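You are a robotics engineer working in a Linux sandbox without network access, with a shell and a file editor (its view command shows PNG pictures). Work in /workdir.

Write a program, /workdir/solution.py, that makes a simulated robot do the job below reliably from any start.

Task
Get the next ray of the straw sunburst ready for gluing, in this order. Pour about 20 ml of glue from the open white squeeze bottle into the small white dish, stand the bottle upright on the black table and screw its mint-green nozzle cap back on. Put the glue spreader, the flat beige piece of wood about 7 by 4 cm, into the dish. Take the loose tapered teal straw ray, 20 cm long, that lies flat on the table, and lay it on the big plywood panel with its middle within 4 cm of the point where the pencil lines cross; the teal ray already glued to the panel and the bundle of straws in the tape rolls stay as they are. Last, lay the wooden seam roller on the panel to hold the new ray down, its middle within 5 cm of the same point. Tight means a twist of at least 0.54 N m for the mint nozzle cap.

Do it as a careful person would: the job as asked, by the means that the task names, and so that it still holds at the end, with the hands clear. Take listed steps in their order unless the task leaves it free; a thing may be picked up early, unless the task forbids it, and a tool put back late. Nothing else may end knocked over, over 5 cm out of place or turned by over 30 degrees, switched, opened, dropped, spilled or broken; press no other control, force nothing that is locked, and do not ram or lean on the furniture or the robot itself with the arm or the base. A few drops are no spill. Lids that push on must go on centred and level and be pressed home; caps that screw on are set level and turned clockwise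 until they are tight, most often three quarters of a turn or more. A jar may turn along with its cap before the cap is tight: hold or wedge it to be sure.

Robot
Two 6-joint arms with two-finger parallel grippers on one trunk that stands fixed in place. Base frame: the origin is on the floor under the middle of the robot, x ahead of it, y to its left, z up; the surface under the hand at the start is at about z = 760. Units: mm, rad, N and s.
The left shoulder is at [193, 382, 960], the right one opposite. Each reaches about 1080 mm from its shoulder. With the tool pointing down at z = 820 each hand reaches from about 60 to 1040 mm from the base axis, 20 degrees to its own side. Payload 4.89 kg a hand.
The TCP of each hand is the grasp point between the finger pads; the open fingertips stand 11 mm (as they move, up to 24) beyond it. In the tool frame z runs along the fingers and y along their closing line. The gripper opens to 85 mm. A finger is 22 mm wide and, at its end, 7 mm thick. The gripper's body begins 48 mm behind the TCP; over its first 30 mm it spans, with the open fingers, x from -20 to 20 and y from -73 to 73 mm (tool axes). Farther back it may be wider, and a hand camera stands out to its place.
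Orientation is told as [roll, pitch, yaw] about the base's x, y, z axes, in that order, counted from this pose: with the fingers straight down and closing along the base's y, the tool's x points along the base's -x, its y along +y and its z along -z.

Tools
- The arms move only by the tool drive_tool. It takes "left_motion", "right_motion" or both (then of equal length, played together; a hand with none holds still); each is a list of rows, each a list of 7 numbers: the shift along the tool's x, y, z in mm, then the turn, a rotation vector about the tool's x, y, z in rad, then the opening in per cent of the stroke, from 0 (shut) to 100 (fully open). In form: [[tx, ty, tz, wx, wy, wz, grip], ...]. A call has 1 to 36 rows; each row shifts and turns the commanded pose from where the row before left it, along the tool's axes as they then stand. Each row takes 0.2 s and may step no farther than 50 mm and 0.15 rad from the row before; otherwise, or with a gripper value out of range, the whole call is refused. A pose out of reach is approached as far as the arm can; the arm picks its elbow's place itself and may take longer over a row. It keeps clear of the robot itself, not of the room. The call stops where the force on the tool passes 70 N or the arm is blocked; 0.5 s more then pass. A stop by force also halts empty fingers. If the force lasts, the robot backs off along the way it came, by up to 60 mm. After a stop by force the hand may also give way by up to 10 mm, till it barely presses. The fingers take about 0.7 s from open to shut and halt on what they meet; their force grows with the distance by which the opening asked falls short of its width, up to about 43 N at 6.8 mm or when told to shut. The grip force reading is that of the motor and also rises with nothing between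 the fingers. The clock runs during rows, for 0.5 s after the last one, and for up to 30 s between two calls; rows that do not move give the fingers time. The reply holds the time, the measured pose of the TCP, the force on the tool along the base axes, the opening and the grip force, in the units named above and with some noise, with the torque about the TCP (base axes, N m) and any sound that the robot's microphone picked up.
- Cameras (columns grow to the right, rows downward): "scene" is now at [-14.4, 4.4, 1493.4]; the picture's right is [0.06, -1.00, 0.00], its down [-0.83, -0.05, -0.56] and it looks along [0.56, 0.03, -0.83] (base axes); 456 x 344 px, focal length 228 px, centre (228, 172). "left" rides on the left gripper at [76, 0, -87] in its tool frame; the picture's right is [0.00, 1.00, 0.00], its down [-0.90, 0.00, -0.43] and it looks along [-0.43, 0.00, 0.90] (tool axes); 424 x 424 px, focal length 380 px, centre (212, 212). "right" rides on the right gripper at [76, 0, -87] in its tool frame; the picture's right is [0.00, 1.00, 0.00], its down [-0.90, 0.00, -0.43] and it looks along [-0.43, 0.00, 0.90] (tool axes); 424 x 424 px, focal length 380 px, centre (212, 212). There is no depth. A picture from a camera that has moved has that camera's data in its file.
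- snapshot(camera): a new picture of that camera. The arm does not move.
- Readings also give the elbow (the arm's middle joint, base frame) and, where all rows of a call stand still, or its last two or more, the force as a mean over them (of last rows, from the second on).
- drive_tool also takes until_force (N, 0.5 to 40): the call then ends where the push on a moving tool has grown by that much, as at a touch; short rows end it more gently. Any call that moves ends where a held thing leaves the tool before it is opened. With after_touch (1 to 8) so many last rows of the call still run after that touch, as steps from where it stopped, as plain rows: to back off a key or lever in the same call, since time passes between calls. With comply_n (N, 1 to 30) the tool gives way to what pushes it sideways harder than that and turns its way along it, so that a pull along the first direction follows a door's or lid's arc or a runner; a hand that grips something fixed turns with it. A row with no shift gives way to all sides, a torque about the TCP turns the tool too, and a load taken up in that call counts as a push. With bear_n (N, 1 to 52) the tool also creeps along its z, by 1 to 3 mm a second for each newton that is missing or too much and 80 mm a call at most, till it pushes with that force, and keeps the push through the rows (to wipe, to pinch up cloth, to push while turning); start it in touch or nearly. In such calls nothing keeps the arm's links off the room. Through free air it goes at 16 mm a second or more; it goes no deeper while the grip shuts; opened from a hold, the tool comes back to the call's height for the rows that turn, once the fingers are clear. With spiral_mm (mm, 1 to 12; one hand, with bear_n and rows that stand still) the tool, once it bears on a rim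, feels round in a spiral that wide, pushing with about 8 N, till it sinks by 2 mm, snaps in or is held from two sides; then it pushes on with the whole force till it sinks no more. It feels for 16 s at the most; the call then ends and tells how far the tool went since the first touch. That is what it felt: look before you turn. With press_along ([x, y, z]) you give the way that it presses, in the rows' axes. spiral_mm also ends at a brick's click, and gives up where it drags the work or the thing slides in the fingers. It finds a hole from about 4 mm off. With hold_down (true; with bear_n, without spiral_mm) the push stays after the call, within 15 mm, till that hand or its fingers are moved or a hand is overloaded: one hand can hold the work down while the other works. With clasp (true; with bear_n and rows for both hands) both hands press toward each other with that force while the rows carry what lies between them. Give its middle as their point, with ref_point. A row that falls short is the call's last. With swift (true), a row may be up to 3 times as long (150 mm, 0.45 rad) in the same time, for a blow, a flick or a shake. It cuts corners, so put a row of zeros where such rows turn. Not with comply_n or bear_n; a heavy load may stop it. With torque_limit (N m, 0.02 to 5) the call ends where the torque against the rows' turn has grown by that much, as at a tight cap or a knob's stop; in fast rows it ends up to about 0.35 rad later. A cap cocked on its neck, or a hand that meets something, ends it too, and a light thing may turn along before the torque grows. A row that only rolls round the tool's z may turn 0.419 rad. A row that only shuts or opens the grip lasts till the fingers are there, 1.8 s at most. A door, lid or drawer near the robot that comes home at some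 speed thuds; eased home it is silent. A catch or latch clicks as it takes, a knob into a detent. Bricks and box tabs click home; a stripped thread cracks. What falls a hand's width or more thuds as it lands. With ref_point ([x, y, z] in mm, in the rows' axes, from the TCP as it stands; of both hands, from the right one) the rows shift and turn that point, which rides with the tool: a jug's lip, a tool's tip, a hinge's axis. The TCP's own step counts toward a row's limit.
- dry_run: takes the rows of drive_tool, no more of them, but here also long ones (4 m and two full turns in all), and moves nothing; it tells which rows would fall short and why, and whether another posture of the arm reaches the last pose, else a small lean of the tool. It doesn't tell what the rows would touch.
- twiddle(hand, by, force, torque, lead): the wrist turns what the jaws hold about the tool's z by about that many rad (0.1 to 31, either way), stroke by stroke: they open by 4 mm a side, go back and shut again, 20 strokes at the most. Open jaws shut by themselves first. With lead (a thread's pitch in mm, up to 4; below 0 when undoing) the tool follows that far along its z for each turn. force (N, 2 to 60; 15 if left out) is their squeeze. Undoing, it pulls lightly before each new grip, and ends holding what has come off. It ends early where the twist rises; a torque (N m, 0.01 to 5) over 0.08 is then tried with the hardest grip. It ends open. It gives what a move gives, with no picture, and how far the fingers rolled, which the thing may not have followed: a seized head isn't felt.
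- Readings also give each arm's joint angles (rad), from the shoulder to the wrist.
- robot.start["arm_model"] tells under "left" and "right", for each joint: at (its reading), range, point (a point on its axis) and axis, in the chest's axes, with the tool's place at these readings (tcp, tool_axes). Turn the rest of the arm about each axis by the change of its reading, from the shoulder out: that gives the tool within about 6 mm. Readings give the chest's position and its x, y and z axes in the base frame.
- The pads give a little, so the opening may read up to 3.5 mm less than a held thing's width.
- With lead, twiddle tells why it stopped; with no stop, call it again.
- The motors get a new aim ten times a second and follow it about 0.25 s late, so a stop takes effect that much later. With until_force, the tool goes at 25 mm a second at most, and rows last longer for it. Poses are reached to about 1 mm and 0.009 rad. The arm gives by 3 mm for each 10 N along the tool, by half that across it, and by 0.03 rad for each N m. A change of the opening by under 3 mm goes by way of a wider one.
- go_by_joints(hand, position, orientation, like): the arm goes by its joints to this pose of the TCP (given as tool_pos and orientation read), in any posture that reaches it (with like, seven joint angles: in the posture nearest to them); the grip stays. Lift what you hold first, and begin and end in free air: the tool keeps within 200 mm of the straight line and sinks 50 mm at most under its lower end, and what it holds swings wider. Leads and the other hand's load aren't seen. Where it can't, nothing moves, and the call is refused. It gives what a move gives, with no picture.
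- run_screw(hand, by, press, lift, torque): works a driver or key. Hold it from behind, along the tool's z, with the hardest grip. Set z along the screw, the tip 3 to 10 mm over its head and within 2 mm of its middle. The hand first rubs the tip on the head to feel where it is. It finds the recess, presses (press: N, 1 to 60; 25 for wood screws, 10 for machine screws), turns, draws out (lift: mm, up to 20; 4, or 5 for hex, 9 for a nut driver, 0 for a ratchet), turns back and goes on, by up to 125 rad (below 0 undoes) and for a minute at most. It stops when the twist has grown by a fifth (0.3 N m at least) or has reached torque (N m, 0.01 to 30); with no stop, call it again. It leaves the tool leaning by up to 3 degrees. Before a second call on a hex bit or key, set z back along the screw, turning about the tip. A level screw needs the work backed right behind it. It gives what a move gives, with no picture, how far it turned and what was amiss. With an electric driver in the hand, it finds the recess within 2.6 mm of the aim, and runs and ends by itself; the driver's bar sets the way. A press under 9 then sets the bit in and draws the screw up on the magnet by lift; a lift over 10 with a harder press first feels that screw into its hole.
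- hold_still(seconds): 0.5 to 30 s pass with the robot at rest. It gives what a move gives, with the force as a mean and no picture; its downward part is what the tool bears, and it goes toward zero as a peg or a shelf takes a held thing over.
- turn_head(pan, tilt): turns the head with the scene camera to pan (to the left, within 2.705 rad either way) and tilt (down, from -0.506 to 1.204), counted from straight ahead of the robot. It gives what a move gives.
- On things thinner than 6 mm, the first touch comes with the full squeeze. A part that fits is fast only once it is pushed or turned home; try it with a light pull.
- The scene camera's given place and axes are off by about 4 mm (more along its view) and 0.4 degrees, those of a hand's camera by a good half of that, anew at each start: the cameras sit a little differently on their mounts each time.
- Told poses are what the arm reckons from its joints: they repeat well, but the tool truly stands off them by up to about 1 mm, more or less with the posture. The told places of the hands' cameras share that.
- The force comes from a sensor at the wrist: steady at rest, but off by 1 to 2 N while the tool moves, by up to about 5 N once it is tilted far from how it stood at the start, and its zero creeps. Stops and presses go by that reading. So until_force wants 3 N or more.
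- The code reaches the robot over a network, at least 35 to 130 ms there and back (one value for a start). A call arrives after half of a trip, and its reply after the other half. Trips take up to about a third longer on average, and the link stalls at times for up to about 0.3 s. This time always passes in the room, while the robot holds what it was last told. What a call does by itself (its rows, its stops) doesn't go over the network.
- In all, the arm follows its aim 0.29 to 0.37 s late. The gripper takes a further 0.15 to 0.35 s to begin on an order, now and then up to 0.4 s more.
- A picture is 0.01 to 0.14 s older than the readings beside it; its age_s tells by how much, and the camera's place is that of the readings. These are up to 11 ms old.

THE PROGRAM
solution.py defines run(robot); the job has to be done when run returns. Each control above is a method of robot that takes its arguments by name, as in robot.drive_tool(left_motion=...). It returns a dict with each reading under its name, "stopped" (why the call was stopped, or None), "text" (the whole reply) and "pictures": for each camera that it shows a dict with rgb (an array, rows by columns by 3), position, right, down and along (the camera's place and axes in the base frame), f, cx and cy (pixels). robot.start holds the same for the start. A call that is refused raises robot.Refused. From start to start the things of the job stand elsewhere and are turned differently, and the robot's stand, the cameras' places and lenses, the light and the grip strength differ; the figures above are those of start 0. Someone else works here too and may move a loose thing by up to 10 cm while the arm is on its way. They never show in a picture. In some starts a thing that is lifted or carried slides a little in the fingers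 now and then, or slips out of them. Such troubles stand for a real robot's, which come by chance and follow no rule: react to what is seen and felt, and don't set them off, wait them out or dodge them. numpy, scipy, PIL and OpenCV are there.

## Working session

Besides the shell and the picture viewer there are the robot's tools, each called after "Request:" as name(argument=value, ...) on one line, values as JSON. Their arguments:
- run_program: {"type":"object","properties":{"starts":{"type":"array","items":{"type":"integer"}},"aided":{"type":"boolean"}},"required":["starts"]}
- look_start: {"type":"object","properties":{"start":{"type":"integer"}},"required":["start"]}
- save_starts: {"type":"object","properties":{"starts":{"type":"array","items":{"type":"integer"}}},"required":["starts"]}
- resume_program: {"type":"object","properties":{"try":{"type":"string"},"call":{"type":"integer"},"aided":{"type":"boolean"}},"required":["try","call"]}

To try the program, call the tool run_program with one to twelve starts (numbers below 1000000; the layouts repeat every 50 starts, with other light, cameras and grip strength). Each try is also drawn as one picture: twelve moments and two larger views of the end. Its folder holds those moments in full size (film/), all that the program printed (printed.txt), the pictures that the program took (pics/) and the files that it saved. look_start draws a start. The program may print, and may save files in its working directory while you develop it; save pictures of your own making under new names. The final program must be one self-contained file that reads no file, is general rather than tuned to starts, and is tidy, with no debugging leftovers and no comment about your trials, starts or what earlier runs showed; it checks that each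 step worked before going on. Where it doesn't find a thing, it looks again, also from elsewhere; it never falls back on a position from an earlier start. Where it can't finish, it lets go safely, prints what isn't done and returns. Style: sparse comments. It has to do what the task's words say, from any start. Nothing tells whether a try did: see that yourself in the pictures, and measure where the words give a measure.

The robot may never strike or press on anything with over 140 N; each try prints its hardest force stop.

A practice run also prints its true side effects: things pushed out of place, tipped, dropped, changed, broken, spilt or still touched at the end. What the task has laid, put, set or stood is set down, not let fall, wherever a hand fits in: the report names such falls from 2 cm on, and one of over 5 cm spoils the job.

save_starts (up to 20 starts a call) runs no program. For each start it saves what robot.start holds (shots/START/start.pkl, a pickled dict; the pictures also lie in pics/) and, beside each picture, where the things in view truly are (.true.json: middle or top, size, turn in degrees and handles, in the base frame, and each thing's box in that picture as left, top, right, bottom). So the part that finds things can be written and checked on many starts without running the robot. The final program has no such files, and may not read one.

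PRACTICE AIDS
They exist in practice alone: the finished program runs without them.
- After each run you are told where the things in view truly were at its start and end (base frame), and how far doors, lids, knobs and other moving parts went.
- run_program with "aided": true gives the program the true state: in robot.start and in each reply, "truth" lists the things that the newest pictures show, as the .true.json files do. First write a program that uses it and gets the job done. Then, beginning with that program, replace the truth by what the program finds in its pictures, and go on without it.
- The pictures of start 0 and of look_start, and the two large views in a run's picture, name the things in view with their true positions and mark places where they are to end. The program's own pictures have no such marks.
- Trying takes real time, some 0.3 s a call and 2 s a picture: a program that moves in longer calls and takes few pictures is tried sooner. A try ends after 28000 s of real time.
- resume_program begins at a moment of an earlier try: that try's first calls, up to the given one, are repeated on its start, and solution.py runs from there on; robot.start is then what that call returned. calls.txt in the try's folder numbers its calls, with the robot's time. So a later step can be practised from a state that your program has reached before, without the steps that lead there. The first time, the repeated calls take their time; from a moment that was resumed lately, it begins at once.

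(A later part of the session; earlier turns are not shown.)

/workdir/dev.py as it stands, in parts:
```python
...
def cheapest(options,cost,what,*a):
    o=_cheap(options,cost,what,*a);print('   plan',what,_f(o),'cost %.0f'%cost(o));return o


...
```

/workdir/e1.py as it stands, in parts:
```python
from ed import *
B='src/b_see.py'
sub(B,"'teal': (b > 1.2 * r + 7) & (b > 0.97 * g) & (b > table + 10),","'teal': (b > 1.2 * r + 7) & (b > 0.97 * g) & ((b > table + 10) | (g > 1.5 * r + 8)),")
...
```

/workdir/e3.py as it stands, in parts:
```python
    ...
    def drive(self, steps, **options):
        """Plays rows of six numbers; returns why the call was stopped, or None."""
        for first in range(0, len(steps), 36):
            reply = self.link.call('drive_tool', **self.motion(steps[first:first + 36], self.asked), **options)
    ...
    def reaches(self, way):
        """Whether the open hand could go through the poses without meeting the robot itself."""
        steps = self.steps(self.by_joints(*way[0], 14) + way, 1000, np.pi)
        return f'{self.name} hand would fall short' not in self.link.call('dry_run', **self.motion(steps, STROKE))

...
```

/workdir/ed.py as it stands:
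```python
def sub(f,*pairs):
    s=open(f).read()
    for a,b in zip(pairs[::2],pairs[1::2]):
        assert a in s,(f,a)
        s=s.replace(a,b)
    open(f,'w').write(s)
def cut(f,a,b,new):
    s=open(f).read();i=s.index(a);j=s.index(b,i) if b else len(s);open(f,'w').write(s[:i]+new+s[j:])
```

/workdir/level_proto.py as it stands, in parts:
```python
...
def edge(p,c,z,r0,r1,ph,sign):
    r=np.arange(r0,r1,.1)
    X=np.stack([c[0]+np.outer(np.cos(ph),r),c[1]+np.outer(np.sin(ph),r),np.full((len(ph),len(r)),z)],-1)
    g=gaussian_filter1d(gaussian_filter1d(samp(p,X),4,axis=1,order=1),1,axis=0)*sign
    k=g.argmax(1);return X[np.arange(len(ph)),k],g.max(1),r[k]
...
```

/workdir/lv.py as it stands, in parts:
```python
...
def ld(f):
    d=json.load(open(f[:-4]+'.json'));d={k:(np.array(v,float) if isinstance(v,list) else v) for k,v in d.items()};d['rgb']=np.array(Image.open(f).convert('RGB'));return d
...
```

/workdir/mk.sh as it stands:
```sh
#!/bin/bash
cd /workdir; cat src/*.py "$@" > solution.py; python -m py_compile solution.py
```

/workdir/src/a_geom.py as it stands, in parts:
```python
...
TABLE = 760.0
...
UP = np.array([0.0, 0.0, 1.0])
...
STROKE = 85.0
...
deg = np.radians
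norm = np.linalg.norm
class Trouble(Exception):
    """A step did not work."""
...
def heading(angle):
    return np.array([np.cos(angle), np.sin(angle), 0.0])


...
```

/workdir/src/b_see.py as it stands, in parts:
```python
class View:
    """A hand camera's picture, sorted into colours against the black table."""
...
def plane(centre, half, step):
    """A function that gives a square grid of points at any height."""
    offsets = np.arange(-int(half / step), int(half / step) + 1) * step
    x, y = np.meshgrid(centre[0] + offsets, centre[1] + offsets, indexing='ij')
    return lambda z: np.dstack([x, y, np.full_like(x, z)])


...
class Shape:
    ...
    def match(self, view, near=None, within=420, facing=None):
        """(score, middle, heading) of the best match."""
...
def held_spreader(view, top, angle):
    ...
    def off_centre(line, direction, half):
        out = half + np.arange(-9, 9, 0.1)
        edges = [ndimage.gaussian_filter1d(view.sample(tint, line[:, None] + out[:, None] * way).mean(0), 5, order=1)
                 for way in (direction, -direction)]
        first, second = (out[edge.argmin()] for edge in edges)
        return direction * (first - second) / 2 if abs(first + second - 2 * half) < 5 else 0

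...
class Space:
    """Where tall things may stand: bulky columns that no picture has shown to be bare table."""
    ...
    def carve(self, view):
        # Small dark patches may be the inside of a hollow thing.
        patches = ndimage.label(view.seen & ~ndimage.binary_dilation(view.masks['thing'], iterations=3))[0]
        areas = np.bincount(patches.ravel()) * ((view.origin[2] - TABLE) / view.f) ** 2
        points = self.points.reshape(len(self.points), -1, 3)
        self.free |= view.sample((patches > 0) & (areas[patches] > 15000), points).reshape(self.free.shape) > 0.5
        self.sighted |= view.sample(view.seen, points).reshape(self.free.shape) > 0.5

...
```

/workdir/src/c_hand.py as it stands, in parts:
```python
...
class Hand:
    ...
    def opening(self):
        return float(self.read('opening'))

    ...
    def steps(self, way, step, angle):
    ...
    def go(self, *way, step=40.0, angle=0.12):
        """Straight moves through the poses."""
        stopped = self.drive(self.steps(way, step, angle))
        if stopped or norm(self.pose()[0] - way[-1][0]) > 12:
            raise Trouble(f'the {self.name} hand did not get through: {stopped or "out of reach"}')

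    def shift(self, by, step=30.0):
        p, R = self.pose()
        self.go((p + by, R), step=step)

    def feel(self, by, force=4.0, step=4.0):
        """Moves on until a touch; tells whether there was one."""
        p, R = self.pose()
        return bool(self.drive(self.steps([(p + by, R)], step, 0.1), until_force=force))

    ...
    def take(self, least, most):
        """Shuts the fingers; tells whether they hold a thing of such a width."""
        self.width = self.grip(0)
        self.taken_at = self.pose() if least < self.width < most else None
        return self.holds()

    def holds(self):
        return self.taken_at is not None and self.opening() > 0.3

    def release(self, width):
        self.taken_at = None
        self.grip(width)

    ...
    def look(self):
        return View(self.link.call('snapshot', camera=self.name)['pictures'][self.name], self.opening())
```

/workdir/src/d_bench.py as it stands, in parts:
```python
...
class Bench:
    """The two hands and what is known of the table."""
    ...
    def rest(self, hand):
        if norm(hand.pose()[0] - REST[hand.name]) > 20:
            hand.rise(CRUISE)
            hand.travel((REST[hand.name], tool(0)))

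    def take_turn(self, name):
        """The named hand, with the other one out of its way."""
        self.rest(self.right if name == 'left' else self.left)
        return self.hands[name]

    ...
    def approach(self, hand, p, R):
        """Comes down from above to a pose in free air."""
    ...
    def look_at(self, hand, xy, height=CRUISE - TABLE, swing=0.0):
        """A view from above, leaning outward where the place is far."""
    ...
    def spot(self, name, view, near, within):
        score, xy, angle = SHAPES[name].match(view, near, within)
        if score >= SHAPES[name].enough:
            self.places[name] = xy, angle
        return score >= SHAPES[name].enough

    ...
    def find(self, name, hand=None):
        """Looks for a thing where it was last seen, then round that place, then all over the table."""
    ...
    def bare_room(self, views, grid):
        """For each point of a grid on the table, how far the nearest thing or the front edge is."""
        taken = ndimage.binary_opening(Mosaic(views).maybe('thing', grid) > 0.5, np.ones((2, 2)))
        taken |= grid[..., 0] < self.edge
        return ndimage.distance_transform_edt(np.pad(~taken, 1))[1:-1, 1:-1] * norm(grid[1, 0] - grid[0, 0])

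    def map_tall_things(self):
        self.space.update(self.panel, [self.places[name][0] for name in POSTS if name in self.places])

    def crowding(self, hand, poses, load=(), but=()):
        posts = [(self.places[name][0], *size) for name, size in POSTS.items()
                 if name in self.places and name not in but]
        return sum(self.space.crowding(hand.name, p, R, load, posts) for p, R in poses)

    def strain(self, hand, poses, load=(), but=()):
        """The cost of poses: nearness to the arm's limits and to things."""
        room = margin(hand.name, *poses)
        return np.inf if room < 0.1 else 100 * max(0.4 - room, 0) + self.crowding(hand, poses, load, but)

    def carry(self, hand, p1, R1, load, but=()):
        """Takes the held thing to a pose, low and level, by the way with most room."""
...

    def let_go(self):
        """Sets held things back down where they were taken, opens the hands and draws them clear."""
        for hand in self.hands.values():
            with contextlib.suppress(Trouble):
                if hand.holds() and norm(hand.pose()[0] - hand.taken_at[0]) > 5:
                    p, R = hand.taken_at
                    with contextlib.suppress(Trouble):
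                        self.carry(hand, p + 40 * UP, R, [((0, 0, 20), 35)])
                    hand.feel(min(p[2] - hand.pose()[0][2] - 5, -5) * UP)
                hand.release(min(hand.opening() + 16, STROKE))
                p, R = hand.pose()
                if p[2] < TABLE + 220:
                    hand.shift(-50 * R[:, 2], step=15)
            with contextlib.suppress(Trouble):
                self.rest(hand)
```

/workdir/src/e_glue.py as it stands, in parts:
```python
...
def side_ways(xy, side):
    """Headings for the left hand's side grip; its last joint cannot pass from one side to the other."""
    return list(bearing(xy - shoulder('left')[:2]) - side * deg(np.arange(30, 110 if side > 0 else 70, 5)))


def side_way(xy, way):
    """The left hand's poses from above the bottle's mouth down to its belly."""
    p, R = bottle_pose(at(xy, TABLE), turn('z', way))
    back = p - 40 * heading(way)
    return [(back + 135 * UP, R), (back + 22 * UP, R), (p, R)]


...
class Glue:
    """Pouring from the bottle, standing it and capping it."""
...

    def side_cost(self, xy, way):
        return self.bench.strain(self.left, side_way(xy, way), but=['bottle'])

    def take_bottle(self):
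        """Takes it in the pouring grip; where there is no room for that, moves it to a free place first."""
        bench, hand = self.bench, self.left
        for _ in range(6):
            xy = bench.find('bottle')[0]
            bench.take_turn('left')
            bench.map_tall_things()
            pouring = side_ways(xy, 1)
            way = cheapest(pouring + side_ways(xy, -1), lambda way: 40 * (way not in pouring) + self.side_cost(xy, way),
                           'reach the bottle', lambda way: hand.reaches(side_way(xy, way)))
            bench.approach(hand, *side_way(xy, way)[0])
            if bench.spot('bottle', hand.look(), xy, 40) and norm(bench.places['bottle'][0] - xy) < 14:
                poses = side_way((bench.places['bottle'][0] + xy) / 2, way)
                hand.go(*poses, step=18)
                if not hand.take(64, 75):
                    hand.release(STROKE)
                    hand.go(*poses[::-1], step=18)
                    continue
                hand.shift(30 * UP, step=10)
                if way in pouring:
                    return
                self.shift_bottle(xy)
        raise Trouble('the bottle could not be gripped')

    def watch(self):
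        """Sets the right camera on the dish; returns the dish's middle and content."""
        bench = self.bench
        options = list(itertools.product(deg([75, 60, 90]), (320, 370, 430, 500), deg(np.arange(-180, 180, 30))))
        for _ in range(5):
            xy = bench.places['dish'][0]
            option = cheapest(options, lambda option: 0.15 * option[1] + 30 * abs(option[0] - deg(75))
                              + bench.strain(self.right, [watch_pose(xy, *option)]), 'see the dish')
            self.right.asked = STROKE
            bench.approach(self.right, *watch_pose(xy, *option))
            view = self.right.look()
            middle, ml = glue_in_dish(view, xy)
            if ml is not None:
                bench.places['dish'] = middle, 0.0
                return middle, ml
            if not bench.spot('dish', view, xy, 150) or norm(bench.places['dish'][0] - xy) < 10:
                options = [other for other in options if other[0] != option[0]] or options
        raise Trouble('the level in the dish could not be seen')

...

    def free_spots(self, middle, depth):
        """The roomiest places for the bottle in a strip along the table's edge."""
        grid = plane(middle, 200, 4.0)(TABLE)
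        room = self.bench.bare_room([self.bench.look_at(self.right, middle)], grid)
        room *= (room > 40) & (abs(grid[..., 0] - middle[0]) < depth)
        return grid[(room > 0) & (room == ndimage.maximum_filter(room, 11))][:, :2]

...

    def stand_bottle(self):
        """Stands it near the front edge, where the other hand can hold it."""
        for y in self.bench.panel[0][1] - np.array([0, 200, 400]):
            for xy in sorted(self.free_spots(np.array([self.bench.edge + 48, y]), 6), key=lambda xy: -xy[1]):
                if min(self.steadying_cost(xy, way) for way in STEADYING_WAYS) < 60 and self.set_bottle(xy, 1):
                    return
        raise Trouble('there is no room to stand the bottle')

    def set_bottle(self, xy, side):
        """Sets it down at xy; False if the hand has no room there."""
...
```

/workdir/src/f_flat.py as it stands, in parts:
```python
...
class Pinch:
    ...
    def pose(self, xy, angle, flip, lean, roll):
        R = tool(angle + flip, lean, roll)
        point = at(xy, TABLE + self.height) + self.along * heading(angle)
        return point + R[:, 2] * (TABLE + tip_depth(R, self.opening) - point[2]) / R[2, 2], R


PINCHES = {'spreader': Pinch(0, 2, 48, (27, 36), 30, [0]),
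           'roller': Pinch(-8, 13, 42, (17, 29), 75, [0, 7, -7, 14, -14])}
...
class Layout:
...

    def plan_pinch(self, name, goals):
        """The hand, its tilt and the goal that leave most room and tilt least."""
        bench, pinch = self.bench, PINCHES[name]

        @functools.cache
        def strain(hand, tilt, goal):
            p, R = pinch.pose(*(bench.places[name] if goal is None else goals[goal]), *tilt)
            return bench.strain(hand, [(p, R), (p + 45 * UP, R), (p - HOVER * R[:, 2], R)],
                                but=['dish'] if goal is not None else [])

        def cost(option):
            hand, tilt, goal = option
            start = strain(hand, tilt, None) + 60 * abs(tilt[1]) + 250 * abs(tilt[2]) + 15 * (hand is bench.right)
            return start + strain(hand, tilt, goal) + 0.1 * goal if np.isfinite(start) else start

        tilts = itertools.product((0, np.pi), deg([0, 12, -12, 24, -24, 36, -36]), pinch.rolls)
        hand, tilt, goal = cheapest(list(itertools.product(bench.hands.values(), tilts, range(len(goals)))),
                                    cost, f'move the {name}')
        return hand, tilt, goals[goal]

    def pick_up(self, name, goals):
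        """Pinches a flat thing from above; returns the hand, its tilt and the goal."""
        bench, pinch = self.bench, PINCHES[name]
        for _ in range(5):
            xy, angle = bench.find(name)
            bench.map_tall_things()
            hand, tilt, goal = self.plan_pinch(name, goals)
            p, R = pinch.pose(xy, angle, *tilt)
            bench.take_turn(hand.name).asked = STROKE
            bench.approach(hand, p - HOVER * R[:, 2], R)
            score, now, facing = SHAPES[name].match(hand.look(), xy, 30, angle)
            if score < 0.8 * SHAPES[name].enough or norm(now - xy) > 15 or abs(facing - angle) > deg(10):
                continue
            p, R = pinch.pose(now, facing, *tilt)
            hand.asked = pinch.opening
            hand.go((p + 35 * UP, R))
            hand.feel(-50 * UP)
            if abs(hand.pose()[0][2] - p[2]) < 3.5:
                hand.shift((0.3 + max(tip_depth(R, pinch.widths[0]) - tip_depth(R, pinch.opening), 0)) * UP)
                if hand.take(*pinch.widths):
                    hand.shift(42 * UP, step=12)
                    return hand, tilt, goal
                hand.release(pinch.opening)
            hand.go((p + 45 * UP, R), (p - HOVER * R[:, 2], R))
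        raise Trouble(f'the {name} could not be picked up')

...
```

```bash
cd /workdir; cat ed.py; cat > /tmp/p.py <<'EOF'
import sys; sys.path.insert(0,'/workdir')
from ed import *
cut('src/e_glue.py','    def side_cost(self','    def watch(self','''    def side_cost(self, xy, way):
        poses = side_way(xy, way)
        return self.bench.strain(self.left, poses, but=['bottle']) + self.bench.crowding(self.left, poses, but=['bottle'])

    def take_bottle(self):
        """Takes it in the pouring grip; where there is no room for that, moves it to a free place first."""
        bench, hand, blocked = self.bench, self.left, []
        for _ in range(6):
            xy = bench.find('bottle')[0]
            bench.take_turn('left')
            bench.map_tall_things()
            pouring = side_ways(xy, 1)
            way = cheapest(pouring + side_ways(xy, -1), lambda way: 40 * (way not in pouring) + self.side_cost(xy, way)
                           + 200 * any(abs(way - other) < 0.3 for other in blocked),
                           'reach the bottle', lambda way: hand.reaches(side_way(xy, way)))
            spots = None if way in pouring else self.roomier_spots(xy)
            bench.approach(hand, *side_way(xy, way)[0])
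            if not bench.spot('bottle', hand.look(), xy, 40) or norm(bench.places['bottle'][0] - xy) > 14:
                continue
            poses = side_way((bench.places['bottle'][0] + xy) / 2, way)
            if hand.drive(hand.steps(poses, 6, 0.1), until_force=8):
                blocked.append(way)
            elif hand.take(64, 75):
                hand.shift(30 * UP, step=10)
                if spots is None:
                    return
                if not any(self.set_bottle(spot, -1) for spot in spots):
                    break
                continue
            hand.release(STROKE)
            hand.go(poses[0], step=18)
        raise Trouble('the bottle could not be gripped for pouring')

''')
cut('src/e_glue.py','    def free_spots(self','    def stand_bottle(self','''    def free_spots(self, hand, middle, depth):
        """The roomiest places for the bottle in a strip along the table's edge."""
        grid = plane(middle, 200, 4.0)(TABLE)
        room = self.bench.bare_room([self.bench.look_at(hand, middle)], grid)
        room *= (room > 40) & (abs(grid[..., 0] - middle[0]) < depth)
        return grid[(room > 0) & (room == ndimage.maximum_filter(room, 11))][:, :2]

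    def roomier_spots(self, start):
        """Places with room for the grips from both sides, the best first."""
        def cost(xy):
            return sum(min(self.side_cost(xy, way) for way in side_ways(xy, side)) for side in (1, -1))

        spots = [xy for y in start[1] - np.array([230, 500])
                 for xy in self.free_spots(self.left, np.array([self.bench.edge + 130, y]), 35)]
        return sorted(spots, key=cost)

''')
sub('src/e_glue.py','self.free_spots(np.array([self.bench.edge + 48, y]), 6), key=lambda xy: -xy[1]):','self.free_spots(self.right, np.array([self.bench.edge + 48, y]), 6), key=lambda xy: -xy[1]):')
EOF
python3 /tmp/p.py; awk 'length>120{print FILENAME": "FNR}' src/*.py
```

```text
def sub(f,*pairs):
    s=open(f).read()
    for a,b in zip(pairs[::2],pairs[1::2]):
        assert a in s,(f,a)
        s=s.replace(a,b)
    open(f,'w').write(s)
def cut(f,a,b,new):
    s=open(f).read();i=s.index(a);j=s.index(b,i) if b else len(s);open(f,'w').write(s[:i]+new+s[j:])
src/e_glue.py: 64
src/e_glue.py: 182
```

```bash
cd /workdir; cat > /tmp/p.py <<'EOF'
import sys; sys.path.insert(0,'/workdir')
from ed import *
sub('src/e_glue.py','''        poses = side_way(xy, way)
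        return self.bench.strain(self.left, poses, but=['bottle']) + self.bench.crowding(self.left, poses, but=['bottle'])
''','''        return self.bench.strain(self.left, side_way(xy, way), but=['bottle'])
''','lambda way: 40 * (way not in pouring)','lambda way: 30 * (way not in pouring)',
'''            for xy in sorted(self.free_spots(self.right, np.array([self.bench.edge + 48, y]), 6), key=lambda xy: -xy[1]):
''','''            spots = self.free_spots(self.right, np.array([self.bench.edge + 48, y]), 6)
            for xy in sorted(spots, key=lambda xy: -xy[1]):
''')
cut('src/d_bench.py','    def let_go(self',None,'''    def put_back(self, hand):
        p, R = hand.taken_at
        if norm((hand.pose()[0] - p)[:2]) > 10:
            itself = [name for name, (xy, _) in self.places.items() if norm(xy - p[:2]) < 50]
            with contextlib.suppress(Trouble):
                self.carry(hand, p + 40 * UP, R, [((0, 0, 20), 35)], itself)
        hand.feel(min(p[2] - hand.pose()[0][2] - 5, -5) * UP)

    def let_go(self):
        """Sets held things back down where they were taken, opens the hands and draws them clear."""
        for hand in sorted(self.hands.values(), key=Hand.holds):
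            with contextlib.suppress(Trouble):
                if hand.holds() and norm(hand.pose()[0] - hand.taken_at[0]) > 5:
                    self.put_back(hand)
                hand.release(min(hand.opening() + 16, STROKE))
                p, R = hand.pose()
                if p[2] < TABLE + 220:
                    hand.shift(-50 * R[:, 2], step=15)
            with contextlib.suppress(Trouble):
                self.rest(hand)
''')
sub('src/b_see.py','abs(first + second - 2 * half) < 5','abs(first + second - 2 * half) < 7')
sub('src/f_flat.py','''    def plan_pinch(self, name, goals):''','''    def plan_pinch(self, name, goals, failed):''',
'''            return start + strain(hand, tilt, goal) + 0.1 * goal if np.isfinite(start) else start
''','''            start += 40 * sum((hand, tilt) == grip and norm(xy - bench.places[name][0]) < 15 for xy, grip in failed)
            return start + strain(hand, tilt, goal) + 0.1 * goal if np.isfinite(start) else start
''',
'''        bench, pinch = self.bench, PINCHES[name]
        for _ in range(5):''','''        bench, pinch, failed = self.bench, PINCHES[name], []
        for _ in range(5):''',
'''self.plan_pinch(name, goals)
''','''self.plan_pinch(name, goals, failed)
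            failed.append((xy, (hand, tilt)))
''',
'''match(hand.look(), xy, 30, angle)
            if score < 0.8''','''match(hand.look(), xy, 36, angle)
            if abs(tilt[1]) > deg(15):
                # A slanting view tells little about the place along the thing.
                along = heading(facing)[:2]
                now = now + np.clip((xy - now) @ along, -28, 28) * along
            if score < 0.8''')
EOF
python3 /tmp/p.py; awk 'length>120{print FILENAME": "FNR}' src/*.py; ./mk.sh; grep -n -A12 "plan move the roller" runs/029_start60/log.txt | head -40
cat > pl3.py <<'EOF'
from lv import *
import glob,types
run='runs/029_start212';sp=Space()
for f in sorted(glob.glob(run+'/pics/*.png')):
    if 'scene' in f or not 0<int(f.split('/')[-1][:3])<33: continue
    d=ld(f)
    if d['position'][2]>1000: sp.carve(View(d,85))
b=Bench.__new__(Bench);b.space=sp;b.panel=(np.array([649,249.]),deg(45));xy=np.array([567,805.]);b.edge=400
b.places={'bottle':(xy,0),'dish':(np.array([659,629.]),0),'cap':(np.array([460,470.]),0)};b.map_tall_things()
H=types.SimpleNamespace(name='left');b.left=H;b.right=None;b.link=None
pics=iter(['012','007']);b.look_at=lambda h,m:View(ld(run+'/pics/%s_left.png'%next(pics)),85)
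g=Glue(b)
for s in g.roomier_spots(xy): print(s,[['%.0f'%g.side_cost(s,w) for w in side_ways(s,side)] for side in (1,-1)])
EOF
python3 pl3.py
```

```text
74:   plan move the roller (left (0 0.628 0) 1) cost 53
75-   match roller 0.77 [720.    36.72] 226
76-   match roller 0.95 [734.67  54.06] 226
77:   plan move the roller (left (0 0.628 0) 1) cost 53
78-   match roller 0.77 [720.    36.72] 226
79-   match roller 0.94 [734.67  54.06] 226
80:   plan move the roller (left (0 0.628 0) 1) cost 53
81-   match roller 0.76 [718.67  35.39] 226
82-   match roller 0.95 [734.67  54.06] 226
83:   plan move the roller (left (0 0.628 0) 1) cost 53
84-   match roller 0.76 [718.67  35.39] 226
85-   match roller 0.95 [734.67  54.06] 226
86:   plan move the roller (left (0 0.628 0) 1) cost 53
87-   match roller 0.76 [718.67  35.39] 226
88-Trouble: the roller could not be picked up.
89-  [261 t505] left.grip [85.0] -> 84.6 [794.7 116.1 881.6] 84.6
90-  [265 t515] right.grip [85.0] -> 85.0 [ 348.8 -479.  1139.2] 85.0
91-   match roller 0.94 [734.67  54.06] 226
92:   plan move the roller (left (0 0.628 0) 1) cost 53
93-   match roller 0.76 [720.    36.72] 226
94-   match roller 0.94 [734.67  54.06] 226
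95:   plan move the roller (left (0 0.628 0) 1) cost 53
96-   match roller 0.76 [718.67  35.39] 226
97-   match roller 0.94 [734.67  54.06] 226
98:   plan move the roller (left (0 0.628 0) 1) cost 53
99-   match roller 0.76 [718.67  35.39] 226
100-   match roller 0.94 [734.67  54.06] 226
101:   plan move the roller (left (0 0.628 0) 1) cost 53
102-   match roller 0.76 [720.    36.72] 226
103-   match roller 0.95 [734.67  54.06] 226
104:   plan move the roller (left (0 0.628 0) 1) cost 53
105-   match roller 0.76 [718.67  35.39] 226
106-Trouble: the roller could not be picked up.
107-  [290 t578] left.grip [85.0] -> 84.6 [795.5 115.9 881.7] 84.6
108-  [294 t588] right.grip [85.0] -> 85.0 [ 349.  -478.9 1139.1] 85.0
109-   match roller 0.94 [734.67  54.06] 226
110:   plan move the roller (left (0 0.628 0) 1) cost 53
111-   match roller 0.76 [720.    36.72] 226
112-   match roller 0.95 [734.67  54.06] 226
113:   plan move the roller (left (0 0.628 0) 1) cost 53
[506. 611.] [['27', '23', '18', '11', '4', '0', '0', '0', '0', '0', '0', '0', '27', '81', '120', '164'], ['45', '56', '61', '72', '82', 'inf', 'inf', 'inf']]
[526. 453.] [['inf', '94', '82', '67', '52', '48', '50', '52', '55', '58', '63', '74', '82', '88', '101', '113'], ['59', '48', '37', '39', '45', 'inf', 'inf', 'inf']]
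[530. 439.] [['inf', '99', '92', '82', '71', '59', '55', '57', '63', '71', '83', '94', '111', '125', '137', '153'], ['52', '42', '31', '32', '36', 'inf', 'inf', 'inf']]
[522. 453.] [['inf', '93', '81', '67', '54', '47', '47', '50', '52', '55', '56', '65', '75', '80', '92', '105'], ['62', '50', '40', '39', '45', 'inf', 'inf', 'inf']]
[526. 439.] [['inf', '101', '93', '82', '70', '59', '55', '56', '59', '68', '77', '86', '102', '118', '131', '145'], ['52', '42', '32', '32', '36', 'inf', 'inf', 'inf']]
```

```bash
cd /workdir; ./mk.sh dev.py
```

```text
(no output)
```

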